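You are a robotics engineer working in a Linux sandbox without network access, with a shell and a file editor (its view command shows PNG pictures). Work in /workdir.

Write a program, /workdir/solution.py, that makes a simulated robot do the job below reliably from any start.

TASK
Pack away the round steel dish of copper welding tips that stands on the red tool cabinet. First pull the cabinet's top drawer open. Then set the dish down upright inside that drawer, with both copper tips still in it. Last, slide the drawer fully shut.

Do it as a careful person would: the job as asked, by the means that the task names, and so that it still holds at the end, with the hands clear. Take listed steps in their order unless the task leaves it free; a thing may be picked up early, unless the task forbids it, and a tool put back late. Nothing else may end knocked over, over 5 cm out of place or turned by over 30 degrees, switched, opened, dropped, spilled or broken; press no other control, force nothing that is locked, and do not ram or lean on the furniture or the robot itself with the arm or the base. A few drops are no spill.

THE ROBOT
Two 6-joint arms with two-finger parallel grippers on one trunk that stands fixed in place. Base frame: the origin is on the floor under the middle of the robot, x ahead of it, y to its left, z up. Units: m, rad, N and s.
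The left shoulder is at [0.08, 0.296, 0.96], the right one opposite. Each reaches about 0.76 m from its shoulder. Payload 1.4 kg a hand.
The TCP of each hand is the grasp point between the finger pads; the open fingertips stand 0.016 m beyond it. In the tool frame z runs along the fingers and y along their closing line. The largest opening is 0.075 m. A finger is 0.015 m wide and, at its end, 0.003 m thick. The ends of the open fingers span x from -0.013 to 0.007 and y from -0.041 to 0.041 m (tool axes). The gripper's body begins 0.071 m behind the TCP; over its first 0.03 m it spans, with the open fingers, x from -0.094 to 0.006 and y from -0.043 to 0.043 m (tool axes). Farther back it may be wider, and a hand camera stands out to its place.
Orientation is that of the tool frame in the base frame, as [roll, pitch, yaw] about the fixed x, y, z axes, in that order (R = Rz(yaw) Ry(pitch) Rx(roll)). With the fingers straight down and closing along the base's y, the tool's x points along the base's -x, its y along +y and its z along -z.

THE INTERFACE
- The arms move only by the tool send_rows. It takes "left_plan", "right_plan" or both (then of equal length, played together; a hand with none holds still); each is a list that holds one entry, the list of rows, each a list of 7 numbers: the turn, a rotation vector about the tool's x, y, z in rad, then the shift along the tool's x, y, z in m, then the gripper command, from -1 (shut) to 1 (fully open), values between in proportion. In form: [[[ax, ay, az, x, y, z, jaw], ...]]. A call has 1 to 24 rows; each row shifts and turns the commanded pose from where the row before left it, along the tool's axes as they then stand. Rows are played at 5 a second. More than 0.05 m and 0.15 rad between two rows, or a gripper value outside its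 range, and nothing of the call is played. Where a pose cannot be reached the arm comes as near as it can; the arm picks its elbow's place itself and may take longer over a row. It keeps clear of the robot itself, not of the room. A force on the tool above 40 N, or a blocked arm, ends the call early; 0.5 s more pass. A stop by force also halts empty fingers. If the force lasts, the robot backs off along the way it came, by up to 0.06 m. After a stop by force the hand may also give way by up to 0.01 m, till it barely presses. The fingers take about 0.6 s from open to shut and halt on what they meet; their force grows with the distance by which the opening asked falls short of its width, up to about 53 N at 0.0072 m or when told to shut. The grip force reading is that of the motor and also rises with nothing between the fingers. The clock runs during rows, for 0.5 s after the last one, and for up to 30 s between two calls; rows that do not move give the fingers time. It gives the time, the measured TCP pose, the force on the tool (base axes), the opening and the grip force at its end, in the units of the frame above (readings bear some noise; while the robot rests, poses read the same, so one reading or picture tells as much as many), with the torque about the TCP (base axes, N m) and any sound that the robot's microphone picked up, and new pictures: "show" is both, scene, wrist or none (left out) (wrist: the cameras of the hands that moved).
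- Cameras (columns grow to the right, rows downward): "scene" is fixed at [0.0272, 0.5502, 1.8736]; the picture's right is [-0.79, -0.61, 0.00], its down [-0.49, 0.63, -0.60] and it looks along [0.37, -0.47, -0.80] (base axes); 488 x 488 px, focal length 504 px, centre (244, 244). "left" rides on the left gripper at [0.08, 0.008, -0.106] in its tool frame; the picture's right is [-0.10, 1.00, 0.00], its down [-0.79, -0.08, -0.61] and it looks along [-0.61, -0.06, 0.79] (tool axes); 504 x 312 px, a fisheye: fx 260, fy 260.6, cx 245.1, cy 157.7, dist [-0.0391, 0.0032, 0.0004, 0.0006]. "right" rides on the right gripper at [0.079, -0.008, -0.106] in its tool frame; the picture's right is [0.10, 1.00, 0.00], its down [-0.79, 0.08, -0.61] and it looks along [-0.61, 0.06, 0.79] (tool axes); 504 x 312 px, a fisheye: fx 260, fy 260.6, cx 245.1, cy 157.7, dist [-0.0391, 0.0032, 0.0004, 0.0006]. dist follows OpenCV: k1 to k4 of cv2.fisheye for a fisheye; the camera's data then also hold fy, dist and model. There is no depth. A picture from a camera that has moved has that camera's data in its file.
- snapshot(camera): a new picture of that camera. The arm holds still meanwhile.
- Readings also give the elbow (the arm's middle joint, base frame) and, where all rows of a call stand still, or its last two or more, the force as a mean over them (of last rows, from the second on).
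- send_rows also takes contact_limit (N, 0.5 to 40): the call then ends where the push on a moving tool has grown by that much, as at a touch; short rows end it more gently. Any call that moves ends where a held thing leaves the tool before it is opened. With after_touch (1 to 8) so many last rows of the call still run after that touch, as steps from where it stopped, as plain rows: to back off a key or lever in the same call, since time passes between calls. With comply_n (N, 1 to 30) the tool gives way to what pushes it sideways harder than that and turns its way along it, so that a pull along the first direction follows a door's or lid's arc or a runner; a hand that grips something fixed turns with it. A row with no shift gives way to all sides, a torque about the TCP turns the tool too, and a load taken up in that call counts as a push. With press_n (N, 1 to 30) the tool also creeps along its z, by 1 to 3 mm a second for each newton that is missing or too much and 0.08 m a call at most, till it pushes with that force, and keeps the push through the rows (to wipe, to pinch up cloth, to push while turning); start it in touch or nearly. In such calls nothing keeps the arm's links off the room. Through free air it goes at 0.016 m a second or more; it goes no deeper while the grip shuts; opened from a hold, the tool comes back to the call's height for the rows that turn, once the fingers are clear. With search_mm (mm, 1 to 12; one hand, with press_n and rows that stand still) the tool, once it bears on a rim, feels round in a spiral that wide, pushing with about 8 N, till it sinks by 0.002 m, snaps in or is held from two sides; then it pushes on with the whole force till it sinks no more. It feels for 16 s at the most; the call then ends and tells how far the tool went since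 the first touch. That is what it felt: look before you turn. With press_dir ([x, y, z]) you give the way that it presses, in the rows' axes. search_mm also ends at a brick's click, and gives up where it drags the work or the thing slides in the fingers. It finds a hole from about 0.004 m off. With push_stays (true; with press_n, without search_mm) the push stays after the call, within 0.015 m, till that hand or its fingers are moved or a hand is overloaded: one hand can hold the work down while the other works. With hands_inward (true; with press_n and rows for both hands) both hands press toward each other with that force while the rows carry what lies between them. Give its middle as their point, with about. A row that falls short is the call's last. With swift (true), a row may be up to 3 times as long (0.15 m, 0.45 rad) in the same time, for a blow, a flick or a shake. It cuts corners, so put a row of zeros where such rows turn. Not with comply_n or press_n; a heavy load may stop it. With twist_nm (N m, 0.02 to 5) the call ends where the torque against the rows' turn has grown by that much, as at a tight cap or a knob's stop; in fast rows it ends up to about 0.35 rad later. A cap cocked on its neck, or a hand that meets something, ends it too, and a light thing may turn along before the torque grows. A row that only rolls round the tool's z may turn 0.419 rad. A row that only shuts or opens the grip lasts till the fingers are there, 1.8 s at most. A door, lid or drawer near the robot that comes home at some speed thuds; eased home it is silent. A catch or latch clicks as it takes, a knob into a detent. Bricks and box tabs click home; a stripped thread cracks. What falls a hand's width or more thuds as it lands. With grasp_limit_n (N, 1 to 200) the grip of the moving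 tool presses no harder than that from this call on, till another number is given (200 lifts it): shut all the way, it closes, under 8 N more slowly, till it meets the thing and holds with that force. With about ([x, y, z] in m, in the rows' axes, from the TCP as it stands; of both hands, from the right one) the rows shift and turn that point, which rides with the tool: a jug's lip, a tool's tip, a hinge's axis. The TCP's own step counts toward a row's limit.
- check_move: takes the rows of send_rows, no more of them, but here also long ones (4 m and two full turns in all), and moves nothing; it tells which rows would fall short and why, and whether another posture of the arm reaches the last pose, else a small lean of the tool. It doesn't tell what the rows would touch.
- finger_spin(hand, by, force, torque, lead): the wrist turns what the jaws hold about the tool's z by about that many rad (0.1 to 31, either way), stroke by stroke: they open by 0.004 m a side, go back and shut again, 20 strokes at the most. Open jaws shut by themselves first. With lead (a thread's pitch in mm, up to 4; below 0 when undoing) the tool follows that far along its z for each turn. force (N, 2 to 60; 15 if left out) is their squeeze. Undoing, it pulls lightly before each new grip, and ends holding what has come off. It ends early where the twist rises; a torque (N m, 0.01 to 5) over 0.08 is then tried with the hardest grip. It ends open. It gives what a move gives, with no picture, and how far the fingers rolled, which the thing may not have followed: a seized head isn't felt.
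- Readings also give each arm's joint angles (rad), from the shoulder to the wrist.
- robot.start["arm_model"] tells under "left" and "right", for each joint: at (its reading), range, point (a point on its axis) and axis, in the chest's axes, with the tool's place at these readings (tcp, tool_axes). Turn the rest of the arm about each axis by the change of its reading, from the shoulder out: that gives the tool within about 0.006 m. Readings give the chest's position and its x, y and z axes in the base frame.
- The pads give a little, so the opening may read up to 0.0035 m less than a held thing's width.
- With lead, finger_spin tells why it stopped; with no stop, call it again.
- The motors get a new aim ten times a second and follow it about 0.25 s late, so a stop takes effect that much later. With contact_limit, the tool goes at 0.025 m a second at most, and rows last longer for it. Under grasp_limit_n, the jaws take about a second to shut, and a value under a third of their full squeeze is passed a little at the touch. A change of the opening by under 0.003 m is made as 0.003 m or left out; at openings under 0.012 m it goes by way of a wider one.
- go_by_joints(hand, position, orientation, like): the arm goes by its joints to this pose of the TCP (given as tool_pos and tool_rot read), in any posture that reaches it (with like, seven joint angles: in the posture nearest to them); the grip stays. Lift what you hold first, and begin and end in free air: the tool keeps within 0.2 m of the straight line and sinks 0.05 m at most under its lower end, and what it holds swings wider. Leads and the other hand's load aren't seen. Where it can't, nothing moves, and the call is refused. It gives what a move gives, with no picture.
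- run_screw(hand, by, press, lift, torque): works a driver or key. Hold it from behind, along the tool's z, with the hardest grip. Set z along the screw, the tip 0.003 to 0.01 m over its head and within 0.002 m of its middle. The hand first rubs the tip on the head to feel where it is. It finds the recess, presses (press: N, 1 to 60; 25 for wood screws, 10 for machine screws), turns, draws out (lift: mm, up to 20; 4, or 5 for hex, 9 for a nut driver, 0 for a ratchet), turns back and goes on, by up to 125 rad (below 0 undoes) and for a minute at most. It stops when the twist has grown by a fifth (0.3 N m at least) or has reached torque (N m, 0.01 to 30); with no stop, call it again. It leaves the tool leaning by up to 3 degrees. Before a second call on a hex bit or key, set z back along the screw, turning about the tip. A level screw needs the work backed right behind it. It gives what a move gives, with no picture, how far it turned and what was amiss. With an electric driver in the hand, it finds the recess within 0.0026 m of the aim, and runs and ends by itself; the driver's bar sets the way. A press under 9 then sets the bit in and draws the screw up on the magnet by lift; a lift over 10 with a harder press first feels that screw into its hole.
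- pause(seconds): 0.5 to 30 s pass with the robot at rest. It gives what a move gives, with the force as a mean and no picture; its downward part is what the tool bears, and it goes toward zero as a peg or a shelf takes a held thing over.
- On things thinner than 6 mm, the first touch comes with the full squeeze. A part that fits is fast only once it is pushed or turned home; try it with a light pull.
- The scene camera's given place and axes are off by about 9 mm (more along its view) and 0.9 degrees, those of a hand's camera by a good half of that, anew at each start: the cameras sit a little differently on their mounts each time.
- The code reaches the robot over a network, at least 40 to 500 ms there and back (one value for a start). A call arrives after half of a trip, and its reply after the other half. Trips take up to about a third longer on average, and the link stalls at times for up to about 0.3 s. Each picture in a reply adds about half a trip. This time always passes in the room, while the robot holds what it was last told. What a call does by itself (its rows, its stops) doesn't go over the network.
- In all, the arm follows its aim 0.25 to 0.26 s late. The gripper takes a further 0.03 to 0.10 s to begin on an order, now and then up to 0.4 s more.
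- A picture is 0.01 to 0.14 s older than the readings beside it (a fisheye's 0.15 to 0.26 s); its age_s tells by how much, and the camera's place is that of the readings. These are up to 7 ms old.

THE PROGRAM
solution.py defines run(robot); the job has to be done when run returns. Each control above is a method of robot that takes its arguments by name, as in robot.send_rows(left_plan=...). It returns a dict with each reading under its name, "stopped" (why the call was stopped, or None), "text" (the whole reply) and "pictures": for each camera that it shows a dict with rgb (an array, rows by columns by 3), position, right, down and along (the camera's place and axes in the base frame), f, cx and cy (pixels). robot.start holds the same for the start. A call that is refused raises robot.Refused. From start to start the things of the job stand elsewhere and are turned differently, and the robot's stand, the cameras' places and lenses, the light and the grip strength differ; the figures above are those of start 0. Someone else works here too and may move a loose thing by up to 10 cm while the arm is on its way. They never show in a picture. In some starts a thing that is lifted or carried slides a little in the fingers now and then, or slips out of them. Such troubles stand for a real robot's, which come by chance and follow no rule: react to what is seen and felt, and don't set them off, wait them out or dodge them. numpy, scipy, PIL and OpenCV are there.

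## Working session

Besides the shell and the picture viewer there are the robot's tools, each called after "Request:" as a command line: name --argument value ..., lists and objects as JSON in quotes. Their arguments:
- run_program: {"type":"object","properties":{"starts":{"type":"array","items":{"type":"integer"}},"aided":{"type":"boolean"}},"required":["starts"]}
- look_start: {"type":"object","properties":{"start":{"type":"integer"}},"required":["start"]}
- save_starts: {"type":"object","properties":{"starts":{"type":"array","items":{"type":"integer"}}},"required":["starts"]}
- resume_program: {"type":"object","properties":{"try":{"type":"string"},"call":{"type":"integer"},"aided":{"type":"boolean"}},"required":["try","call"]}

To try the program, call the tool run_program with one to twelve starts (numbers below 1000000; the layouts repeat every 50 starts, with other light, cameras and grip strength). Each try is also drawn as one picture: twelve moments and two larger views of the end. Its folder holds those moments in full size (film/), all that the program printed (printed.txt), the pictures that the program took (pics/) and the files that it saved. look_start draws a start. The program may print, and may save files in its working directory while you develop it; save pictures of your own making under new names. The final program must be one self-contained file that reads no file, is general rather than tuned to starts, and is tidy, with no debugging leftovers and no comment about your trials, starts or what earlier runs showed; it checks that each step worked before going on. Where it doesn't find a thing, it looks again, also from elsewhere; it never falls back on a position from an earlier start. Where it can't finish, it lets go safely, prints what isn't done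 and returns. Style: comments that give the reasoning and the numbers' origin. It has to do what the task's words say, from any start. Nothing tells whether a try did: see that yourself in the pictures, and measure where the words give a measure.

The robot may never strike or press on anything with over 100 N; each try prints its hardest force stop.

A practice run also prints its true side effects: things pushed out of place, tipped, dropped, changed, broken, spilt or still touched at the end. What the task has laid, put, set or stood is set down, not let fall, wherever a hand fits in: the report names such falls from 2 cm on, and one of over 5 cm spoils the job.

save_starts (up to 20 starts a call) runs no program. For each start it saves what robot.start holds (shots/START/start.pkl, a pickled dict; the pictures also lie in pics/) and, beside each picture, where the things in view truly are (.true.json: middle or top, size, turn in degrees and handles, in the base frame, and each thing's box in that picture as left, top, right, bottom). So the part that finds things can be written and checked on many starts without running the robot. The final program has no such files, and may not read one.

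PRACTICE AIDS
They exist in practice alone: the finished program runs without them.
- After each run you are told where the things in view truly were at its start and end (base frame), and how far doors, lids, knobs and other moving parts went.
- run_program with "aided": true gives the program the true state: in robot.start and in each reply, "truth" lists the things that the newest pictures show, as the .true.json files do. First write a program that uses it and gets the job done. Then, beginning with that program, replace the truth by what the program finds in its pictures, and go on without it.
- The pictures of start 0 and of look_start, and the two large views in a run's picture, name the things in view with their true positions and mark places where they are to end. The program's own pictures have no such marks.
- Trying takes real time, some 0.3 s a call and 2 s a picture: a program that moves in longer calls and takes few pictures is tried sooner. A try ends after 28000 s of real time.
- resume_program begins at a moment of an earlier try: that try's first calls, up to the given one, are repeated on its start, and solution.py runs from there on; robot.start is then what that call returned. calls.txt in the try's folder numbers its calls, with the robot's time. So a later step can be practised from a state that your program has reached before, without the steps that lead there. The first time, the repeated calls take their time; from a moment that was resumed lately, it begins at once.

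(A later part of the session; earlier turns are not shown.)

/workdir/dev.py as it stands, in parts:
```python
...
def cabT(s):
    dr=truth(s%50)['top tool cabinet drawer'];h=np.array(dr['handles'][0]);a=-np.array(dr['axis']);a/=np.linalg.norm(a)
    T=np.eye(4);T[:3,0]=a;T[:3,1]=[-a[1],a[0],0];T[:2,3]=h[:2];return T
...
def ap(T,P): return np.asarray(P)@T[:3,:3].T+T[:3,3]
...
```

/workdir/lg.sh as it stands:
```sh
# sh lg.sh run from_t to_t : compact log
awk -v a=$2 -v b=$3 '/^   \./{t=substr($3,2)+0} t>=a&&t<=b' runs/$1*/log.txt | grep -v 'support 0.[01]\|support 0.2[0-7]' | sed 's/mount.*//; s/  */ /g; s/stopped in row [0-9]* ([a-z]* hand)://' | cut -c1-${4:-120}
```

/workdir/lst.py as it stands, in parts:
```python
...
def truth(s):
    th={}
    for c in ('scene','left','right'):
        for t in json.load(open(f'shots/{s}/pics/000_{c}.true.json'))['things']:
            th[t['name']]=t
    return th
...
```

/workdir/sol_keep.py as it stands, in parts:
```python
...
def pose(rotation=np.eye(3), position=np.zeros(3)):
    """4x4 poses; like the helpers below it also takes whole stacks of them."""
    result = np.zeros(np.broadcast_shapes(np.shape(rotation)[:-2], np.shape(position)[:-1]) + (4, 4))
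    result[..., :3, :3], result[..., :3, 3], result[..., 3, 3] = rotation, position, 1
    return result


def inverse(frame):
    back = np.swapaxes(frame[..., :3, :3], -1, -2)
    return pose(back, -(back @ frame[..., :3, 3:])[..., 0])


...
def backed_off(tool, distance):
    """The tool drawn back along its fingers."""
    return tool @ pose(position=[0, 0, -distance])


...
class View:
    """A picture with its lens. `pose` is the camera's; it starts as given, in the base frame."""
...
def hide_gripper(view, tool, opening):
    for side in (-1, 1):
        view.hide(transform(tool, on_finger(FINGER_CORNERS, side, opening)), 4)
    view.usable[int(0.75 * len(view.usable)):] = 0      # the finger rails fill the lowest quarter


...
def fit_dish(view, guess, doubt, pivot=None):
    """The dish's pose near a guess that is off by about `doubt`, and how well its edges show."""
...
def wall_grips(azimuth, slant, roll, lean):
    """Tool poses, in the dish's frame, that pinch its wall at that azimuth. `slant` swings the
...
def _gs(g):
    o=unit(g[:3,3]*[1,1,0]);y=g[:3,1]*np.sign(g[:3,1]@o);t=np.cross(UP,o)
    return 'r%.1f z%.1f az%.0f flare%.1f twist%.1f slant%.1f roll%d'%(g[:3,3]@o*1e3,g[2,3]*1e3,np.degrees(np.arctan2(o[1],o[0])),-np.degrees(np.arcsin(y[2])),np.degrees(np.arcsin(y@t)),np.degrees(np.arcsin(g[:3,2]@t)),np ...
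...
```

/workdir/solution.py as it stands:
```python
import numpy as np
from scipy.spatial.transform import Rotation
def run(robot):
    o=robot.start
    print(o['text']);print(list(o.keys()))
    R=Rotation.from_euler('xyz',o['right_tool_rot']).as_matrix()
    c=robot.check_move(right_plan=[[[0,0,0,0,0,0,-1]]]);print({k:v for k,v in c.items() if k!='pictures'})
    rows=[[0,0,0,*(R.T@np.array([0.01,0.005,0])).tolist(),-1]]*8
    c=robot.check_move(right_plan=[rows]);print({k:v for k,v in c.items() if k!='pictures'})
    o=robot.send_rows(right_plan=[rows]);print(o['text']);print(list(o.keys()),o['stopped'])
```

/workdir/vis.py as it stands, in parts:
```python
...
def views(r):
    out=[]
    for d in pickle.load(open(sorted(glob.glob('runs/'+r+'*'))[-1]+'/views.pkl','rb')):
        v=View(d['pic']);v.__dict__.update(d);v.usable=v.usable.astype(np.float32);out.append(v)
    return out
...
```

Request:
resume_program --try "024_start107" --call 45

```text
start 107: the program ran to its end; ended at 76 s after 3 calls; force stops 0; side effects: tip tipped; tip was pushed out of place; tip dish is still touched; picture: runs/025_start107/film.png
truly, at the start (base frame, m): top tool cabinet drawer middle [0.673, 0.206, 0.872], slid to 0.0 (shut 0.0, open 0.375); steel parts dish middle [0.638, 0.168, 0.981], turned -45.0 degrees; sanding block middle [0.516, 0.332, 0.975], turned 45.0 degrees; new contact tip middle [0.624, 0.182, 0.977], turned -45.0 degrees; new contact tip middle [0.652, 0.154, 0.977], turned -45.0 degrees; second tool cabinet drawer middle [0.673, 0.206, 0.779], slid to 0.0 (shut 0.0, open 0.375); ink pad middle [0.871, 0.303, 0.966], turned -45.0 degrees; third tool cabinet drawer middle [0.673, 0.206, 0.685], slid to 0.0 (shut 0.0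, open 0.375); vice handle middle [0.698, -0.603, 0.928], turned to 0.0 degrees (shut 0.0, open 8640.0)
truly, at the end (base frame, m): top tool cabinet drawer middle [0.486, 0.02, 0.872], slid to 0.2633 (shut 0.0, open 0.375); steel parts dish middle [0.654, 0.108, 1.009], turned -63.0 degrees; top tool cabinet drawer inside top [0.55, 0.083, 0.852], turned -45.0 degrees; new contact tip middle [0.615, 0.074, 0.984], turned -61.0 degrees; new contact tip middle [0.607, 0.1, 0.977], turned -86.0 degrees; sanding block middle [0.516, 0.332, 0.975], turned 45.0 degrees; second tool cabinet drawer middle [0.673, 0.206, 0.779], slid to 0.0 (shut 0.0, open 0.375); ink pad middle [0.871, 0.303, 0.966], turned -45.0 degrees; third tool cabinet drawer middle [0.673, 0.206, 0.685], slid to 0.0 (shut 0.0, open 0.375); rubber stamp middle [0.977, 0.225, 0.999], turned -45.0 degrees; parts bin middle [0.227, 0.65, 0.86], turned -49.0 degrees
truly, parts that move: top tool cabinet drawer slides from 0 (shut) to 375 (open) mm: 0 at the start, 0 to 263.3 on the way, 263.3 at the end; second tool cabinet drawer slides from 0 (shut) to 375 (open) mm: 0 at the start, 0 to 0 on the way, 0 at the end; third tool cabinet drawer slides from 0 (shut) to 375 (open) mm: 0 at the start, 0 to 0 on the way, 0 at the end; vice handle turns from 0 (shut) to 8640 (open) degrees: 0 at the start, 0 to 0 on the way, 0 at the end; fourth tool cabinet drawer slides from 0 (shut) to 375 (open) mm: 0 at the start, 0 to 0 on the way, 0 at the end; vice jaw slides from 0 (shut) to 96 (open) mm: 0 at the start, 0 to 0 on the way, 0 at the end
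about the tool's z of: [0.873, 0.0]
chest position: [-0.0, 0.0001, 0.9602]
chest axes: [[1.0, 0.0, 0.0], [0.0, 1.0, 0.0], [0.0, 0.0, 1.0]]
['stopped', 'text', 'time', 'left_tool_pos', 'left_tool_rot', 'left_contact_force', 'left_moment', 'left_width', 'left_gripper_force', 'left_joint angles', 'left_elbow', 'right_tool_pos', 'right_tool_rot', 'right_contact_force', 'right_moment', 'right_width', 'right_gripper_force', 'right_joint angles', 'right_elbow', 'right hand out of reach, approached as far as the arm can', "right joints allow a turn about the tool's z of", 'chest position', 'chest axes', 'pictures', 'arm_model']
{'stopped': None, 'text': 'every row is in reach', 'every row is in reach': ''}
{'stopped': None, 'text': 'right hand would fall short: row 4, 5, 6, 7, 8 (row 4: joint 6 at its end (1 is at the shoulder); short by 0.003 m and 0.017 rad; no clear posture reaches the last pose from here)', 'right hand would fall short': 'row 4, 5, 6, 7, 8 (row 4: joint 6 at its end (1 is at the shoulder); short by 0.003 m and 0.017 rad; no clear posture reaches the last pose from here)'}
time: 76.3
left_tool_pos: [0.381, 0.3013, 1.0606]
left_tool_rot: [3.136, 0.738, 3.136]
left_contact_force: [1.0, -0.2, 0.5]
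left_moment: [0.01, 0.04, 0.0]
left_width: 0.075
left_gripper_force: 0.0
left_joint angles: [-0.003, -0.286, 0.0, 1.88, 0.81, 1.569, -0.007]
left_elbow: [0.0049, 0.2999, 1.213]
right_tool_pos: [0.6164, 0.0377, 1.0072]
right_tool_rot: [-2.574, -0.431, -0.633]
right_contact_force: [1.6, 1.9, 0.6]
right_moment: [-0.11, 0.23, 0.05]
right_width: 0.0023
right_gripper_force: 49.6
right_joint angles: [0.653, 1.052, 0.0, 0.422, 0.99, 1.759, -2.049]
right_elbow: [0.258, -0.1489, 1.0909]
right hand out of reach, approached as far as the arm can: row 4 (row 4: joint 6 at its end (1 is at the shoulder); short by 0.005 m and 0.017 rad)
right joints allow a turn about the tool's z of: [0.0, 0.0]
chest position: [-0.0, 0.0001, 0.9602]
chest axes: [[1.0, 0.0, 0.0], [0.0, 1.0, 0.0], [0.0, 0.0, 1.0]]
['stopped', 'text', 'time', 'left_tool_pos', 'left_tool_rot', 'left_contact_force', 'left_moment', 'left_width', 'left_gripper_force', 'left_joint angles', 'left_elbow', 'right_tool_pos', 'right_tool_rot', 'right_contact_force', 'right_moment', 'right_width', 'right_gripper_force', 'right_joint angles', 'right_elbow', 'right hand out of reach, approached as far as the arm can', "right joints allow a turn about the tool's z of", 'chest position', 'chest axes', 'pictures'] None
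```

```bash
cd /workdir && cp sol_keep.py solution.py && cat vis.py && cat > t12.py <<'E'
# held-dish fits with several guesses
import sys,glob,pickle,re
src=open('solution.py').read();exec(src)
import builtins
P=builtins.print
print=lambda *a:None
for run in sys.argv[1:]:
  for d in glob.glob('runs/%s*'%run):
    Vs=pickle.load(open(d+'/views.pkl','rb'));L=open(d+'/log.txt').read().split('\n')
    P(d)
    for i,l in enumerate(L):
        if l.startswith('plan_pick'):
            m=re.search(r'az(\S+) flare(\S+) twist\S+ slant(\S+) roll(-?1)',l);az,fl,sl,ro=map(float,m.groups())
            grip=wall_grips(*[np.array([x]) for x in (np.radians(az),np.radians(sl),ro,0)])[0]
        if l.startswith('held'):
            n=int(re.search(r'#(\d+)',L[i-1])[1]);x=Vs[n];v=View(x['pic']);v.pose=x['pose0'];tool=v.pose@inverse(x['mount']);hide_gripper(v,tool,x['opening'])
            fits=[]
            for back,lo in ((0,1),(0,2.5),(0.008,1.5),(0.016,1.5)):
                dish,s=fit_dish(v,backed_off(tool,-back)@inverse(grip),lo*np.array([.1,.1,.1,.004,.004,.004]),backed_off(tool,-back)[:3,3])
                fits.append((s,inverse(dish)@tool))
            s,g=max(fits,key=lambda f:f[0])
            P(' #%d w%.1f'%(n,x['opening']*1e3),' '.join('%.2f'%f[0] for f in fits),_gs(g))
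            if s>.34: grip=g
E
python3 t12.py 024
```

```text
import time,sys,pickle,glob
from dev import start,cabT,truth,mont,loadpic
exec(open('src/p1_base.py').read()+open('src/p2_vision.py').read())
np.set_printoptions(precision=1,suppress=True,linewidth=200)
def draw(v,op=0,dish=None,z=1.,gam=.7,txt=''):
    im=(255*(v.rgb[:,:,::-1]/255)**gam*(.6+.4*v.usable[...,None])).astype(np.uint8);im=cv2.resize(im,None,fx=z,fy=z,interpolation=cv2.INTER_CUBIC)
    def dots(P,c):
        if len(P):
          for q in v.project(P): cv2.circle(im,tuple(np.clip((q+.5)*z,-9,9999).astype(int).tolist()),1,c,-1)
    if op is not None: dots(paint_edges(v,op)[0],(255,0,0));dots(match_paint_edges(v,op,2)[0],(0,255,0))
    if dish is not None: dots(transform(dish,ring(RIM_RADIUS,RIM_Z,48)[0]),(0,255,255));dots(transform(dish,ring(BOWL_RADIUS,BOWL_Z,24)[0]),(255,255,0))
    cv2.putText(im,txt,(3,14),0,.5,(0,255,255),1)
    return im
def views(r):
    out=[]
    for d in pickle.load(open(sorted(glob.glob('runs/'+r+'*'))[-1]+'/views.pkl','rb')):
        v=View(d['pic']);v.__dict__.update(d);v.usable=v.usable.astype(np.float32);out.append(v)
    return out
def sheet(ims,n,f='pics/z.png'):
    h=max(i.shape[0] for i in ims);w=max(i.shape[1] for i in ims)
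    mont([cv2.copyMakeBorder(i,0,h-i.shape[0],0,w-i.shape[1],0) for i in ims],n,f)
if __name__=='__main__':
    Vs=views(sys.argv[1]);z=float(sys.argv[3]);sel=[Vs[int(a)] for a in sys.argv[4:]] or Vs[3:];mixed=len({v.fisheye is None for v in sel})>1
    sheet([draw(v,v.op,max(v.fits,key=lambda f:f[1])[0] if v.fits else None,z*(312/488 if mixed and v.fisheye is None else 1),txt='#%d'%v.n) for v in sel],int(sys.argv[2]))
runs/024_start112
 #10 w5.3 0.43 0.45 0.45 0.45 r80.0 z49.0 az140 flare23.0 twist-7.7 slant13.1 roll1
 #11 w5.3 0.51 0.52 0.48 0.47 r77.3 z44.0 az136 flare23.4 twist-6.9 slant10.4 roll1
 #12 w5.3 0.49 0.48 0.47 0.46 r75.5 z42.3 az136 flare23.8 twist-7.3 slant10.7 roll1
 #13 w5.5 0.45 0.44 0.43 0.43 r74.1 z40.2 az135 flare24.4 twist-7.3 slant10.5 roll1
runs/024_start120
 #10 w2.7 0.62 0.62 0.62 0.60 r72.0 z40.9 az98 flare19.8 twist4.7 slant-14.4 roll-1
 #11 w2.7 0.59 0.58 0.58 0.57 r71.9 z42.5 az95 flare19.0 twist4.6 slant-14.5 roll-1
 #12 w2.7 0.61 0.60 0.60 0.57 r72.8 z44.4 az94 flare18.4 twist4.9 slant-13.5 roll-1
 #13 w2.7 0.62 0.60 0.59 0.56 r71.7 z42.7 az95 flare18.8 twist5.3 slant-14.3 roll-1
runs/024_start110
 #10 w4.9 0.47 0.48 0.47 0.45 r73.0 z39.6 az144 flare18.9 twist-6.8 slant8.8 roll1
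 #11 w4.9 0.53 0.53 0.52 0.49 r73.2 z39.6 az144 flare18.7 twist-6.6 slant8.2 roll1
 #12 w3.6 0.54 0.54 0.53 0.51 r72.6 z39.8 az144 flare19.1 twist-7.5 slant5.8 roll1
 #13 w3.6 0.47 0.46 0.45 0.43 r73.2 z40.1 az145 flare19.3 twist-7.3 slant6.1 roll1
runs/024_start102
 #10 w6.6 0.51 0.51 0.51 0.48 r72.7 z39.6 az150 flare20.8 twist-5.6 slant25.6 roll1
 #11 w6.6 0.52 0.52 0.51 0.51 r72.7 z41.1 az150 flare20.3 twist-6.1 slant25.8 roll1
 #12 w6.6 0.52 0.52 0.51 0.51 r72.5 z42.4 az151 flare19.7 twist-6.6 slant25.5 roll1
 #13 w6.6 0.43 0.44 0.44 0.45 r78.6 z56.9 az151 flare16.3 twist-4.5 slant26.9 roll1
runs/024_start114
 #10 w6.8 0.45 0.46 0.46 0.45 r74.3 z44.0 az149 flare20.1 twist-6.1 slant25.4 roll1
 #11 w6.8 0.51 0.50 0.50 0.49 r74.4 z44.1 az149 flare20.1 twist-5.8 slant25.7 roll1
 #12 w6.8 0.51 0.50 0.50 0.47 r74.2 z44.2 az150 flare20.0 twist-6.3 slant25.7 roll1
 #13 w6.8 0.46 0.46 0.45 0.44 r74.9 z44.9 az151 flare20.4 twist-5.9 slant27.0 roll1
runs/024_start106
 #10 w6.7 0.57 0.57 0.57 0.55 r71.5 z36.3 az104 flare20.2 twist6.6 slant-21.5 roll-1
 #11 w6.7 0.60 0.59 0.58 0.55 r72.4 z39.3 az104 flare19.2 twist6.5 slant-20.6 roll-1
 #12 w6.7 0.57 0.55 0.54 0.51 r71.8 z38.5 az104 flare19.4 twist6.7 slant-21.3 roll-1
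 #13 w6.7 0.56 0.55 0.55 0.55 r73.2 z42.0 az104 flare18.8 twist7.0 slant-20.1 roll-1
runs/024_start104
 #10 w7.0 0.45 0.47 0.46 0.47 r76.1 z48.7 az145 flare19.2 twist-4.7 slant31.9 roll1
 #11 w7.0 0.50 0.49 0.49 0.48 r76.1 z48.1 az145 flare19.5 twist-4.5 slant32.1 roll1
 #12 w7.0 0.52 0.53 0.52 0.51 r75.3 z47.2 az142 flare19.6 twist-5.6 slant31.7 roll1
 #13 w7.0 0.44 0.43 0.42 0.42 r74.7 z45.9 az142 flare20.0 twist-5.9 slant31.9 roll1
runs/024_start107
 #10 w2.5 0.39 0.65 0.61 0.58 r69.3 z38.9 az-152 flare19.9 twist-3.7 slant12.8 roll1
 #11 w2.3 0.48 0.54 0.54 0.54 r75.2 z52.1 az-152 flare17.7 twist-7.4 slant3.5 roll1
 #12 w2.3 0.52 0.52 0.51 0.47 r74.7 z50.8 az-152 flare17.8 twist-7.3 slant3.6 roll1
 #13 w2.5 0.51 0.51 0.50 0.46 r74.1 z48.3 az-153 flare17.9 twist-6.2 slant3.4 roll1
```

```bash
cd /workdir && for d in runs/024_start1{02,10,12,20}; do echo $d; awk '/plan_pick/{n++} n>=2' $d/log.txt | sed 's/mount.*//; s/  */ /g; s/stopped in row [0-9]* ([a-z]* hand)://' | grep -v 'support 0.[012]\|^tips\|^locate' | awk '/w75/&&h{exit} /^held/{h=1} {print}' | cut -c1-110 | tail -n +6; done
```

```text
runs/024_start102
 . l t40 d [ 9 -13 -39] at [ 40 64 1034] F [ 5 -5 3] w27.6 g0 sl 18 
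 . l t41 d [ 1 -1 -19] at [ 41 63 1015] F [1 0 2] w27.6 g0 sl 18 
 . l t42 d [0 0 0] at [ 41 63 1015] F [1 0 2] w27.6 g0 sl 18 
fit_dish #9 [111 6 959] tilt [-0.6 0.6] support 0.52
 . l t44 d [0 0 0] at [ 41 64 1017] F [0 0 2] w27.6 g0 sl 18 
 . l t45 d [ 11 -24 -25] at [ 52 39 989] F [-6 8 -3] w27.6 g0 sl 13 
 . l t46 d [0 0 0] at [ 53 38 991] F [-3 6 0] w21.3 g0 sl 12 
 . l t48 d [0 0 0] at [ 53 38 991] F [-3 5 0] w18.9 g3 sl 12 
 . l t49 d [0 0 0] at [ 53 36 992] F [-4 6 0] w16.4 g0 sl 10 
 . l t51 d [0 0 0] at [ 52 37 992] F [-2 1 1] w11.5 g8 sl 11 
 . l t52 d [0 0 0] at [ 52 37 993] F [ 5 -8 2] w10.9 g10 sl 11 [' the held thing left the tool; the commanded 
 . l t53 d [0 0 0] at [ 47 41 986] F [ 8 -8 4] w6.6 g40 sl 11 
 . l t54 d [0 0 0] at [ 48 41 985] F [ 3 -4 2] w6.6 g39 sl 11 
 . l t54 d [0 0 0] at [ 48 41 985] F [ 3 -4 3] w6.6 g39 sl 11 
 . l t56 d [-21 34 43] at [ 25 78 994] F [ 8 -10 0] w6.6 g40 sl 17 
 . l t57 d [ 1 -3 34] at [ 23 82 1014] F [-5 6 -9] w6.6 g39 sl 18 
 . l t58 d [ 3 -6 14] at [ 25 77 1029] F [ 10 -11 0] w6.6 g40 sl 17 
 . l t59 d [0 0 0] at [ 25 75 1030] F [ 3 -4 -2] w6.6 g39 sl 17 
fit_dish #10 [ 98 42 1018] tilt [-16.1 10.3] support 0.51
held r70.9 z38.0 az151 flare20.9 twist-6.5 slant25.2 roll1
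 . l t62 d [-164 57 4] at [-132 135 1032] F [ 0 1 -4] w6.6 g39 sl 44 
 . l t63 d [-8 -2 -1] at [-141 137 1040] F [-5 6 -7] w6.6 g40 sl 39 
 . l t64 d [ 1 -3 -9] at [-141 132 1032] F [-4 5 -6] w6.6 g40 sl 39 
 . l t65 d [0 0 0] at [-142 132 1032] F [-1 2 -3] w6.6 g40 sl 39 
fit_dish #11 [-94 78 992] tilt [-0.6 -0.5] support 0.53
held r72.1 z39.7 az151 flare20.8 twist-6.2 slant25.9 roll1
 . l t67 d [ 2 3 -60] at [-140 129 975] F [ 4 -6 0] w6.6 g39 sl 41 
 . l t68 d [0 0 0] at [-141 129 973] F [ 0 0 -1] w6.6 g39 sl 41 
fit_dish #12 [-92 74 932] tilt [-0.6 1.1] support 0.52
held r72.4 z42.0 az151 flare19.8 twist-6.6 slant25.5 roll1
 . l t70 d [ 0 6 -59] at [-142 132 916] F [-1 1 -1] w6.6 g39 sl 41 
 . l t71 d [0 0 0] at [-142 132 916] F [-1 1 -2] w6.6 g39 sl 41 
fit_dish #13 [-94 77 873] tilt [-0.1 -0.4] support 0.44
held r73.0 z42.3 az152 flare20.0 twist-6.1 slant26.0 roll1
 . l t72 d [ 0 0 -11] at [-140 130 907] F [ 0 -1 -1] w6.6 g40 sl 41 
 . l t73 d [ 0 0 -6] at [-140 130 901] F [ 0 -1 -1] w6.6 g39 sl 41 
 . l t74 d [ 0 0 -4] at [-140 130 896] F [ 1 -1 -1] w6.6 g39 sl 41 
 . l t75 d [ 0 0 -4] at [-140 129 893] F [ 1 -2 1] w6.6 g39 sl 41 
 . l t76 d [ 0 0 -4] at [-139 127 892] F [-1 1 1] w6.6 g39 sl 41 
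 . l t77 d [ 0 0 -4] at [-139 126 891] F [ 2 -3 2] w6.6 g40 sl 41 
 . l t78 d [0 0 0] at [-138 121 895] F [-3 6 0] w27.6 g0 sl 41 
 . l t79 d [10 31 74] at [-128 150 962] F [-3 3 -4] w27.6 g0 sl 48 
 . l t81 d [0 0 0] at [-128 150 963] F [-1 0 -2] w74.9 g0 sl 48 
 . l t81 d [0 0 0] at [-128 150 963] F [ 0 -1 -1] w74.9 g0 sl 48 
fit_dish #14 [-93 74 854] tilt [-0.3 0.6] support 0.65
 . l t90 d [60 13 23] at [-67 163 984] F [ 0 1 -3] w74.9 g0 sl 32 
 . l t91 d [0 0 0] at [-67 163 984] F [ 0 -1 -2] w74.9 g0 sl 32 
fit_dish #15 [-89 73 853] tilt [0.4 0.4] support 0.76
 . l t94 d [-10 159 107] at [ -71 322 1103] F [ 3 -2 3] w74.9 g0 sl 35 
 . r t100 d [254 0 0] at [-12 -1 914] F [-12 3 0] w26.2 g55 sl 46 
slid (0.015, 0.01) None 0.0182
 . r t103 d [33 0 0] at [ 6 -1 915] F [-1 0 0] w25.9 g55 sl 29 ['heard: click', ' the force on the tool change
slid (-0.015, 0.0015) None 0.0007
 . r t104 d [0 0 0] at [ 6 -1 916] F [-3 -1 1] w74.9 g0 sl 29 
 . r t106 d [-49 -9 5] at [-42 -8 908] F [11 -2 -4] w74.9 g0 sl 52 
 . r t107 d [-2 -1 12] at [-43 -8 920] F [ 7 -2 -2] w74.9 g0 sl 52 
 . l t108 d [ 3 0 -8] at [ -69 321 1098] F [ 0 -3 4] w74.9 g0 sl 35 
 . r t112 d [-358 36 159] at [-405 24 1085] F [ 3 -3 3] w74.9 g0 sl 51 
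seen_opening #16 0.009
Done: the dish stands in the shut top drawer with both tips in it.
runs/024_start110
 . l t44 d [ 1 -8 -37] at [ 46 132 1027] F [ 3 -5 3] w28.6 g0 sl 13 
 . l t45 d [0 0 0] at [ 46 132 1027] F [ 4 -5 3] w28.6 g0 sl 13 
fit_dish #9 [111 76 958] tilt [-1. -0.] support 0.58
 . l t47 d [0 0 0] at [ 46 129 1021] F [ 5 -5 2] w28.6 g0 sl 13 
 . l t49 d [ 11 -11 -29] at [ 56 118 1005] F [ 2 -3 3] w28.6 g0 sl 14 
 . l t50 d [ 1 0 -12] at [ 57 118 993] F [-2 2 1] w28.6 g0 sl 14 
 . l t51 d [0 0 0] at [ 57 118 992] F [-1 2 0] w21.4 g0 sl 14 
 . l t53 d [0 0 0] at [ 57 118 992] F [0 1 1] w18.5 g0 sl 14 
 . l t54 d [0 0 0] at [ 57 118 992] F [-1 2 0] w15.5 g0 sl 14 
 . l t56 d [0 0 0] at [ 57 118 991] F [-4 4 -1] w12.6 g0 sl 14 
 . l t57 d [0 0 0] at [ 58 117 991] F [-4 6 -2] w9.4 g2 sl 14 
 . l t58 d [0 0 0] at [ 57 118 990] F [ 0 1 -1] w5.6 g14 sl 14 
 . l t59 d [0 0 0] at [ 57 118 990] F [-3 5 0] w5.4 g20 sl 14 
 . l t60 d [0 0 0] at [ 56 118 990] F [ 3 -3 3] w4.9 g51 sl 14 
 . l t62 d [-18 36 38] at [ 35 160 999] F [ 7 -10 1] w4.9 g51 sl 15 
 . l t63 d [ 4 -6 29] at [ 36 159 1022] F [ 4 -7 -2] w4.9 g51 sl 15 
 . l t64 d [0 0 0] at [ 36 158 1022] F [ 0 -2 -4] w4.9 g51 sl 15 
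fit_dish #10 [100 121 988] tilt [-2.6 1. ] support 0.47
held r71.8 z37.9 az144 flare19.3 twist-6.8 slant8.4 roll1
 . l t68 d [-165 -59 3] at [-129 104 1038] F [-1 6 -6] w4.9 g51 sl 27 
 . l t69 d [-4 -4 -7] at [-132 99 1031] F [-3 14 -9] w4.9 g50 sl 26 
 . l t70 d [0 0 0] at [-133 99 1032] F [-2 6 -7] w4.9 g51 sl 26 
fit_dish #11 [-93 39 994] tilt [-0.1 0.5] support 0.54
held r71.2 z38.0 az142 flare18.9 twist-7.0 slant7.9 roll1
 . l t72 d [ 0 3 -57] at [-133 96 966] F [ 1 -6 -1] w3.6 g51 sl 29 
 . l t73 d [0 0 0] at [-133 96 966] F [ 2 -4 -2] w3.6 g51 sl 29 
fit_dish #12 [-96 36 926] tilt [ 2.4 -0.3] support 0.54
held r71.9 z38.8 az144 flare19.4 twist-7.5 slant5.8 roll1
 . l t76 d [ 0 6 -56] at [-131 96 910] F [ 2 -5 -1] w3.6 g52 sl 28 
 . l t77 d [0 0 0] at [-131 96 910] F [ 2 -5 -2] w3.6 g51 sl 28 
fit_dish #13 [-92 35 870] tilt [ 0.2 -0.1] support 0.46
held r73.0 z39.9 az144 flare19.3 twist-7.3 slant6.1 roll1
 . l t78 d [ 0 0 -7] at [-124 95 902] F [ 2 -5 -1] w3.6 g51 sl 28 
 . l t80 d [ 0 0 -5] at [-124 94 900] F [ 1 -2 -2] w3.6 g52 sl 28 
 . l t80 d [ 0 0 -4] at [-124 95 896] F [ 0 -2 -2] w3.6 g51 sl 28 
 . l t82 d [ 0 0 -4] at [-123 93 895] F [ 1 -1 -2] w3.6 g51 sl 28 
 . l t83 d [ 0 0 -4] at [-123 93 893] F [ 0 0 -1] w3.6 g51 sl 28 
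 . l t84 d [ 0 0 -4] at [-123 93 890] F [ 0 0 -1] w3.6 g52 sl 28 
 . l t84 d [ 0 0 -4] at [-124 93 885] F [ 0 0 -1] w3.6 g51 sl 27 
 . l t86 d [0 0 0] at [-121 84 890] F [ 1 0 -1] w27.5 g1 sl 27 
 . l t88 d [-7 22 73] at [-126 103 959] F [ 0 -2 -3] w27.5 g0 sl 27 
runs/024_start112
 . l t41 d [ 2 -8 -35] at [ 46 130 1030] F [ 3 -2 1] w28.1 g0 sl 11 
 . l t42 d [0 0 0] at [ 46 130 1030] F [ 4 -5 3] w28.1 g0 sl 11 
fit_dish #9 [112 72 958] tilt [-1.2 -0.1] support 0.57
 . l t44 d [0 0 0] at [ 47 126 1023] F [ 4 -4 2] w28.1 g0 sl 11 
 . l t45 d [ 10 -12 -30] at [ 56 115 1007] F [-4 4 0] w28.1 g0 sl 12 
 . l t46 d [ 1 -1 -14] at [ 56 113 988] F [0 0 1] w28.1 g0 sl 12 
 . l t47 d [2 1 4] at [ 58 113 990] F [ 3 -5 2] w28.1 g0 sl 12 
 . l t48 d [0 1 3] at [ 58 113 989] F [-1 0 -1] w28.1 g0 sl 12 
 . l t49 d [0 1 3] at [ 57 114 990] F [ 3 -6 2] w28.1 g0 sl 12 
 . l t50 d [0 0 3] at [ 57 114 992] F [ 6 -11 4] w28.1 g0 sl 12 
 . l t51 d [0 0 0] at [ 57 115 992] F [ 2 -2 -1] w22.1 g0 sl 12 
 . l t52 d [0 0 0] at [ 57 114 993] F [-1 1 -2] w19.1 g0 sl 12 
 . l t53 d [0 0 0] at [ 57 115 993] F [ 3 -4 0] w15.1 g0 sl 12 
 . l t54 d [0 0 0] at [ 58 115 993] F [ 1 -4 0] w12.2 g0 sl 12 
 . l t55 d [0 0 0] at [ 58 114 993] F [ 1 -1 0] w10.1 g1 sl 12 
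 . l t57 d [0 0 0] at [ 57 113 994] F [ 1 -4 1] w5.9 g0 sl 13 
 . l t58 d [0 0 0] at [ 57 114 994] F [ 2 -3 1] w4.8 g10 sl 13 
 . l t64 d [0 0 0] at [ 57 114 994] F [ 3 -3 0] w4.8 g10 sl 13 
 . l t65 d [-17 30 34] at [ 34 151 1008] F [ 6 -10 1] w5.3 g12 sl 13 
 . l t66 d [ 5 -7 20] at [ 36 149 1023] F [ 6 -9 2] w5.3 g12 sl 13 
 . l t67 d [0 0 0] at [ 36 149 1024] F [ 2 -6 -1] w5.3 g12 sl 13 
fit_dish #10 [ 97 116 985] tilt [ 1.3 -1.1] support 0.43
held r69.6 z36.1 az147 flare24.6 twist-8.2 slant9.1 roll1
 . l t71 d [-159 -47 7] at [-117 107 1034] F [ 0 3 -4] w5.3 g12 sl 42 
 . l t72 d [-7 -5 -5] at [-123 102 1030] F [-3 10 -8] w5.3 g12 sl 41 
 . l t73 d [0 0 0] at [-124 101 1031] F [-2 6 -6] w5.3 g12 sl 42 
fit_dish #11 [-92 38 994] tilt [-0.9 -0.2] support 0.54
held r70.6 z36.7 az148 flare24.8 twist-7.6 slant9.5 roll1
 . l t75 d [ -3 3 -62] at [-126 98 964] F [ 4 -9 0] w5.3 g13 sl 39 
 . l t76 d [0 0 0] at [-126 98 964] F [ 2 -6 -1] w5.3 g12 sl 40 
fit_dish #12 [-91 35 925] tilt [-0.5 -1.3] support 0.49
held r72.3 z37.9 az150 flare24.9 twist-7.2 slant10.4 roll1
 . l t78 d [ 0 5 -57] at [-128 98 915] F [ 2 -7 -2] w5.3 g12 sl 37 
 . l t79 d [0 0 0] at [-129 99 913] F [ 1 -1 -2] w5.5 g12 sl 37 
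fit_dish #13 [-93 35 875] tilt [0.1 0.9] support 0.45
held r73.2 z39.1 az150 flare24.7 twist-7.3 slant10.3 roll1
 . l t81 d [ 0 0 -10] at [-130 98 908] F [ 0 1 -1] w5.5 g12 sl 37 
 . l t82 d [ 0 0 -8] at [-130 97 898] F [ 0 1 -1] w5.5 g13 sl 36 
 . l t83 d [ 0 0 -4] at [-130 96 895] F [ 0 0 -1] w5.5 g12 sl 36 
 . l t84 d [ 0 0 -4] at [-130 97 890] F [-1 3 -1] w5.5 g12 sl 36 
 . l t85 d [ 0 0 -4] at [-129 96 889] F [0 1 0] w5.3 g12 sl 36 
 . l t86 d [ 0 0 -4] at [-130 95 888] F [0 4 0] w5.3 g12 sl 36 
 . l t87 d [0 0 0] at [-127 86 893] F [ 1 0 -1] w28.3 g1 sl 36 
 . l t88 d [-3 30 73] at [-131 112 962] F [ 0 0 -2] w28.1 g0 sl 37 
runs/024_start120
 . l t44 d [ 6 -7 -30] at [ 90 -1 1026] F [0 0 0] w28.1 g0 sl 19 
 . l t46 d [0 0 0] at [ 91 0 1026] F [ 4 -5 3] w28.1 g0 sl 18 
fit_dish #9 [109 -79 958] tilt [ 0.1 -0.6] support 0.63
 . l t48 d [0 0 0] at [ 89 -4 1026] F [ 3 -5 2] w28.1 g0 sl 18 
 . l t50 d [ 11 -7 -33] at [ 99 -12 1004] F [ 1 -3 2] w28.1 g0 sl 19 
 . l t51 d [ 1 0 -10] at [100 -11 995] F [-1 1 1] w28.1 g0 sl 18 
 . l t53 d [0 0 0] at [100 -11 995] F [-1 0 2] w21.3 g0 sl 18 
 . l t54 d [0 0 0] at [100 -11 995] F [0 1 1] w18.1 g0 sl 18 
 . l t56 d [0 0 0] at [100 -11 994] F [-3 4 -1] w15.1 g0 sl 18 
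 . l t57 d [0 0 0] at [ 99 -11 994] F [0 0 1] w12.2 g0 sl 18 
 . l t58 d [0 0 0] at [100 -11 993] F [-4 6 -2] w9.2 g0 sl 18 
 . l t60 d [0 0 0] at [100 -12 993] F [ 1 -3 2] w6.5 g0 sl 18 
 . l t62 d [0 0 0] at [102 -13 994] F [1 0 0] w3.8 g0 sl 18 [' the held thing left the tool; the commanded pos
 . l t63 d [0 0 0] at [101 -12 993] F [0 0 1] w2.7 g53 sl 18 
 . l t65 d [-17 25 35] at [ 82 19 1001] F [ 6 -9 0] w2.7 g52 sl 18 
 . l t66 d [ 2 -6 27] at [ 80 17 1026] F [ 6 -10 2] w2.7 g53 sl 19 
 . l t68 d [0 0 0] at [ 80 17 1026] F [ 4 -7 -1] w2.7 g53 sl 19 
fit_dish #10 [ 82 -54 988] tilt [0.4 0.7] support 0.62
held r70.7 z38.7 az97 flare20.2 twist5.2 slant-13.8 roll-1
 . l t72 d [-130 -65 8] at [ -46 -49 1040] F [-1 10 -9] w2.7 g53 sl 20 
 . l t73 d [-2 -3 -9] at [ -48 -51 1033] F [-1 2 -3] w2.7 g53 sl 20 
 . l t74 d [0 0 0] at [ -48 -51 1033] F [-2 4 -4] w2.7 g53 sl 20 
fit_dish #11 [ -65 -122 992] tilt [0.7 1. ] support 0.59
held r72.0 z42.5 az95 flare19.1 twist4.5 slant-14.5 roll-1
 . l t77 d [ -8 1 -60] at [-47 -55 964] F [ 0 -3 -2] w2.7 g53 sl 19 
 . l t78 d [ 0 4 11] at [-47 -50 973] F [ 2 -4 -1] w2.7 g53 sl 19 
 . l t79 d [0 0 0] at [-47 -50 973] F [ 1 -5 -2] w2.7 g53 sl 19 
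fit_dish #12 [ -65 -121 929] tilt [-0.7 0.7] support 0.61
held r72.8 z44.4 az94 flare18.5 twist4.9 slant-13.5 roll-1
 . l t82 d [ 1 0 -58] at [-45 -53 931] F [-1 0 -1] w2.7 g53 sl 18 
 . l t83 d [ 0 3 -15] at [-44 -52 915] F [-1 2 -3] w2.7 g53 sl 17 
 . l t84 d [0 0 0] at [-44 -52 915] F [-1 2 -3] w2.7 g53 sl 17 
fit_dish #13 [ -65 -121 873] tilt [ 0.7 -0.2] support 0.62
held r71.5 z42.7 az95 flare18.8 twist5.4 slant-14.2 roll-1
 . l t86 d [ 0 0 -10] at [-44 -52 907] F [ 0 0 -2] w2.7 g53 sl 17 
 . l t88 d [ 0 0 -6] at [-44 -53 901] F [ 0 -2 -1] w2.7 g52 sl 17 
 . l t89 d [ 0 0 -4] at [-44 -52 897] F [-1 0 0] w2.7 g53 sl 17 
 . l t90 d [ 0 0 -4] at [-44 -53 892] F [0 0 0] w2.7 g53 sl 17 
 . l t91 d [ 0 0 -4] at [-43 -54 891] F [-1 0 1] w2.7 g53 sl 17 
 . l t92 d [0 0 0] at [-42 -64 897] F [ 0 -1 0] w27.5 g0 sl 17 
 . l t94 d [-9 24 73] at [-48 -42 967] F [ 0 0 -4] w27.5 g0 sl 17 
 . l t96 d [0 0 0] at [-48 -41 967] F [-1 0 -2] w74.5 g0 sl 17 
 . l t97 d [0 0 0] at [-48 -42 967] F [ 0 -1 -2] w74.5 g0 sl 17 
fit_dish #14 [ -67 -120 851] tilt [ 0.5 -1.1] support 0.66
 . l t101 d [-41 138 117] at [ -90 96 1089] F [ 2 0 -2] w74.5 g0 sl 36 
 . r t106 d [198 0 0] at [ -14 -149 913] F [-9 3 0] w25.7 g52 sl 52 
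slid (0.015, 0.01) None 0.0195
 . r t110 d [35 0 0] at [ 4 -149 914] F [ 1 0 -1] w25.4 g53 sl 52 ['heard: click', ' the force on the tool cha
slid (-0.015, 0.0015) None 0.001
 . r t112 d [0 0 0] at [ 4 -150 913] F [ 0 0 -1] w74.5 g0 sl 52 
 . r t114 d [-50 0 5] at [ -44 -147 910] F [ 7 -3 -5] w74.5 g0 sl 50 
 . r t115 d [-2 -3 9] at [ -46 -150 916] F [ 2 -1 0] w74.5 g0 sl 49 
 . l t117 d [ 1 1 -5] at [ -90 96 1087] F [ 1 -1 2] w74.5 g0 sl 35 
 . r t121 d [-240 46 151] at [-288 -103 1070] F [ 2 -1 0] w74.5 g0 sl 52 
seen_opening #15 -0.005
Done: the dish stands in the shut top drawer with both tips in it.
```

```bash
cd /workdir && grep -n ' 5[6-9]\.\| 6[0-5]\.' runs/024_start112/calls.txt; grep -o 'w2[56]\.. g[0-9]*' runs/024_start112/log.txt | head -3; cat > solution.py <<'E'
import numpy as np
def run(robot):
    def go(w):
        o=robot.send_rows(left_plan=[[[0,0,0,0,0,0,2*w/.075-1]]]);print(w,o['time'],o['left_width'],o['left_gripper_force'],[l for l in o['text'].split('\n') if not l.startswith(('left_','right_','chest','time'))])
    for w in (0.0031,0,0,0.007,0): go(w)
E
```

```text
37:37 56.8 s send_rows
38:38 58.1 s send_rows
39:39 63.8 s send_rows
40:40 65.3 s send_rows
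w26.5 g56
w25.8 g56
w25.8 g56
```

Request:
resume_program --try "024_start112" --call 37

```text
start 112: the program ran to its end; ended at 67 s after 5 calls; force stops 0; side effects: tip dish is still touched; cabinet drawer6 is still touched; picture: runs/026_start112/film.png
truly, at the start (base frame, m): top tool cabinet drawer middle [0.743, 0.135, 0.872], slid to 0.0 (shut 0.0, open 0.375); steel parts dish middle [0.653, 0.153, 0.981], turned -45.0 degrees; sanding block middle [0.587, 0.262, 0.975], turned 45.0 degrees; parts bin middle [0.297, 0.579, 0.86], turned -49.0 degrees; new contact tip middle [0.639, 0.167, 0.977], turned -45.0 degrees; new contact tip middle [0.668, 0.139, 0.977], turned -45.0 degrees
truly, at the end (base frame, m): top tool cabinet drawer middle [0.554, -0.054, 0.872], slid to 0.2675 (shut 0.0, open 0.375); steel parts dish middle [0.653, 0.162, 0.983], turned -34.0 degrees; top tool cabinet drawer inside top [0.618, 0.01, 0.852], turned -45.0 degrees; new contact tip middle [0.636, 0.173, 0.978], turned -34.0 degrees; new contact tip middle [0.668, 0.148, 0.979], turned -43.0 degrees; sanding block middle [0.587, 0.262, 0.975], turned 45.0 degrees; second tool cabinet drawer middle [0.743, 0.135, 0.779], slid to 0.0 (shut 0.0, open 0.375); ink pad middle [0.887, 0.287, 0.966], turned -45.0 degrees; third tool cabinet drawer middle [0.743, 0.135, 0.685], slid to 0.0 (shut 0.0, open 0.375); rubber stamp middle [0.993, 0.209, 0.999], turned -45.0 degrees; fourth tool cabinet drawer middle [0.743, 0.135, 0.592], slid to 0.0 (shut 0.0, open 0.375)
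truly, parts that move: top tool cabinet drawer slides from 0 (shut) to 375 (open) mm: 0 at the start, 0 to 267.5 on the way, 267.5 at the end; second tool cabinet drawer slides from 0 (shut) to 375 (open) mm: 0 at the start, 0 to 0 on the way, 0 at the end; third tool cabinet drawer slides from 0 (shut) to 375 (open) mm: 0 at the start, 0 to 0 on the way, 0 at the end; fourth tool cabinet drawer slides from 0 (shut) to 375 (open) mm: 0 at the start, 0 to 0 on the way, 0 at the end
0.0031 58.1 0.0048 10.2 ["left joints allow a turn about the tool's z of: [0.698, 0.0]"]
0 63.8 0.0048 9.9 ["left joints allow a turn about the tool's z of: [0.698, 0.0]"]
0 64.7 0.0048 9.9 ["left joints allow a turn about the tool's z of: [0.698, 0.0]"]
0.007 65.6 0.008 0.0 ["left joints allow a turn about the tool's z of: [0.698, 0.0]"]
0 66.7 0.004 56.3 ["left joints allow a turn about the tool's z of: [0.698, 0.0]"]
```

```bash
cd /workdir && cp sol_keep.py solution.py; for d in runs/0{1,2}*; do [ -f $d/log.txt ] && echo $(basename $d) $(grep '^fit_dish' $d/log.txt | awk '$NF>0.4' | grep -o '\[[^]]* 9[56][0-9]\]' | tr -s ' ' | head -4); done 2>/dev/null | cut -c1-110; cat lst.py | head -20; python3 - <<'E'
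from dev import *
for s in range(50):
    t=truth(s);C=np.linalg.inv(cabT(s));
    f=lambda n:(ap(C,t[n]['centre'])[:2]*1e3).round().astype(int).tolist() if n in t else None
    d=np.array(t['steel parts dish']['centre']) if 'steel parts dish' in t else None
    print(s,f('steel parts dish'),None if d is None else ['%.2f'%np.linalg.norm(d[:2]-[.06,y]) for y in (.3,-.3)],end=' | ')
E
```

```text
010_start13 [186 -50 960] [193 -51 960] [189 -52 959] [-94 38 952]
015_start1 [155 -49 960] [154 -57 960] [154 -64 960]
015_start3 [110 76 964] [112 84 957]
015_start47 [112 -6 959] [111 -6 959] [110 -7 959]
015_start9 [108 -14 960] [111 -13 959] [111 -13 959]
016_start13 [186 -50 960] [188 -49 961] [190 -55 958]
016_start5 [111 1 960] [110 1 964] [111 1 964]
018_start0 [160 -44 960] [158 -51 961] [157 -55 962] [158 -61 958]
018_start15 [155 -42 960] [156 -46 964] [156 -51 961]
018_start8 [109 83 960] [109 85 964] [110 85 963]
018_start9 [108 -14 960] [111 -13 959] [111 -14 959]
023_start51 [153 -47 960] [153 -51 962] [154 -50 963] [154 -58 959]
023_start59 [113 -10 960] [109 -2 963] [110 -7 961] [111 -12 960]
023_start63 [185 -49 960] [187 -46 964] [187 -46 965] [185 -54 956]
024_start102 [114 3 960] [110 9 961] [111 5 959] [111 6 959]
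024_start104 [114 -91 960] [110 -88 965] [110 -87 963] [110 -88 962]
024_start106 [114 41 960] [112 41 962] [118 38 964] [113 37 966]
024_start107 [114 -2 960] [109 3 965] [109 -2 965] [109 -5 963]
024_start110 [111 82 960] [110 81 961] [110 79 963] [111 76 958]
024_start112 [112 76 960] [110 78 963] [110 77 964] [112 72 958]
024_start114 [113 16 960] [109 23 963] [109 24 962] [110 16 960]
024_start120 [111 -81 960] [110 -75 960] [110 -78 959] [109 -79 958]
import pickle,json,sys,glob,numpy as np
def truth(s):
    th={}
    for c in ('scene','left','right'):
        for t in json.load(open(f'shots/{s}/pics/000_{c}.true.json'))['things']:
            th[t['name']]=t
    return th
if __name__=='__main__':
  for s in sorted(int(p.split('/')[1]) for p in glob.glob('shots/*')):
    d=pickle.load(open(f'shots/{s}/start.pkl','rb'))
    th=truth(s)
    p=d['pictures']['scene']
    dr=th['top tool cabinet drawer'];h=np.array(dr['handles'][0]);a=-np.array(dr['axis']);a/=np.linalg.norm(a);l=np.array([-a[1],a[0],0])
    di=np.array(th['steel parts dish']['centre'])
    f=lambda q:(round(float((q-h)@a),3),round(float((q-h)@l),3))
    print(s,'L',np.round(d['left_tool_pos'],2),'R',np.round(d['right_tool_pos'],2),'h',h[:2],round(np.degrees(np.arctan2(a[1],a[0]))),'dish',di[:2],f(di),'Lsh',f(np.array([.06,.3,0])),'Rsh',f(np.array([.06,-.3,0])), 'dL %.2f dR %.2f'%(np.hypot(*(di[:2]-[.06,.3])),np.hypot(*(di[:2]-[.06,-.3]))))
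0 [158, -49] ['0.69', '0.85'] | 1 [156, -50] ['0.89', '0.76'] | 2 [112, 6] ['0.73', '0.86'] | 3 [112, 74] ['0.49', '0.74'] | 4 [112, -92] ['0.74', '0.82'] | 5 [112, 1] ['0.58', '0.79'] | 6 [112, 16] ['0.61', '0.79'] | 7 [112, -3] ['0.59', '0.74'] | 8 [111, 81] ['0.56', '0.79'] | 9 [112, -13] ['0.74', '0.86'] | 10 [112, 76] ['0.61', '0.75'] | 11 [152, -50] ['0.64', '0.83'] | 12 [112, 76] ['0.61', '0.75'] | 13 [187, -50] ['0.76', '0.85'] | 14 [112, 14] ['0.72', '0.86'] | 15 [157, -51] ['0.66', '0.79'] | 16 [112, 39] ['0.55', '0.79'] | 17 [112, -4] ['0.73', '0.86'] | 18 [112, 24] ['0.57', '0.74'] | 19 [112, -83] ['0.71', '0.77'] | 20 [112, -78] ['0.61', '0.75'] | 21 [112, 4] ['0.58', '0.79'] | 22 [112, 49] ['0.54', '0.79'] | 23 [112, -95] ['0.67', '0.76'] | 24 [112, -91] ['0.63', '0.75'] | 25 [112, -10] ['0.60', '0.74'] | 26 [112, 30] ['0.56', '0.79'] | 27 [112, -82] ['0.66', '0.76'] | 28 [112, 34] ['0.52', '0.74'] | 29 [112, 64] ['0.61', '0.79'] | 30 [175, -49] ['0.71', '0.82'] | 31 [112, -82] ['0.62', '0.75'] | 32 [112, -1] ['0.55', '0.74'] | 33 [112, -78] ['0.66', '0.76'] | 34 [118, 30] ['0.40', '0.92'] | 35 [175, -50] ['0.67', '0.81'] | 36 [112, -91] ['0.67', '0.76'] | 37 [143, -51] ['0.65', '0.78'] | 38 [112, 8] ['0.58', '0.74'] | 39 [182, -50] ['0.50', '1.04'] | 40 [112, 30] ['0.65', '0.75'] | 41 [112, 7] ['0.58', '0.74'] | 42 [112, 17] ['0.58', '0.74'] | 43 [112, -7] ['0.74', '0.86'] | 44 [112, 51] ['0.55', '0.74'] | 45 [112, 72] ['0.53', '0.74'] | 46 [112, 17] ['0.58', '0.74'] | 47 [112, -7] ['0.74', '0.86'] | 48 [112, 51] ['0.55', '0.74'] | 49 [112, 72] ['0.53', '0.74'] | 
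```

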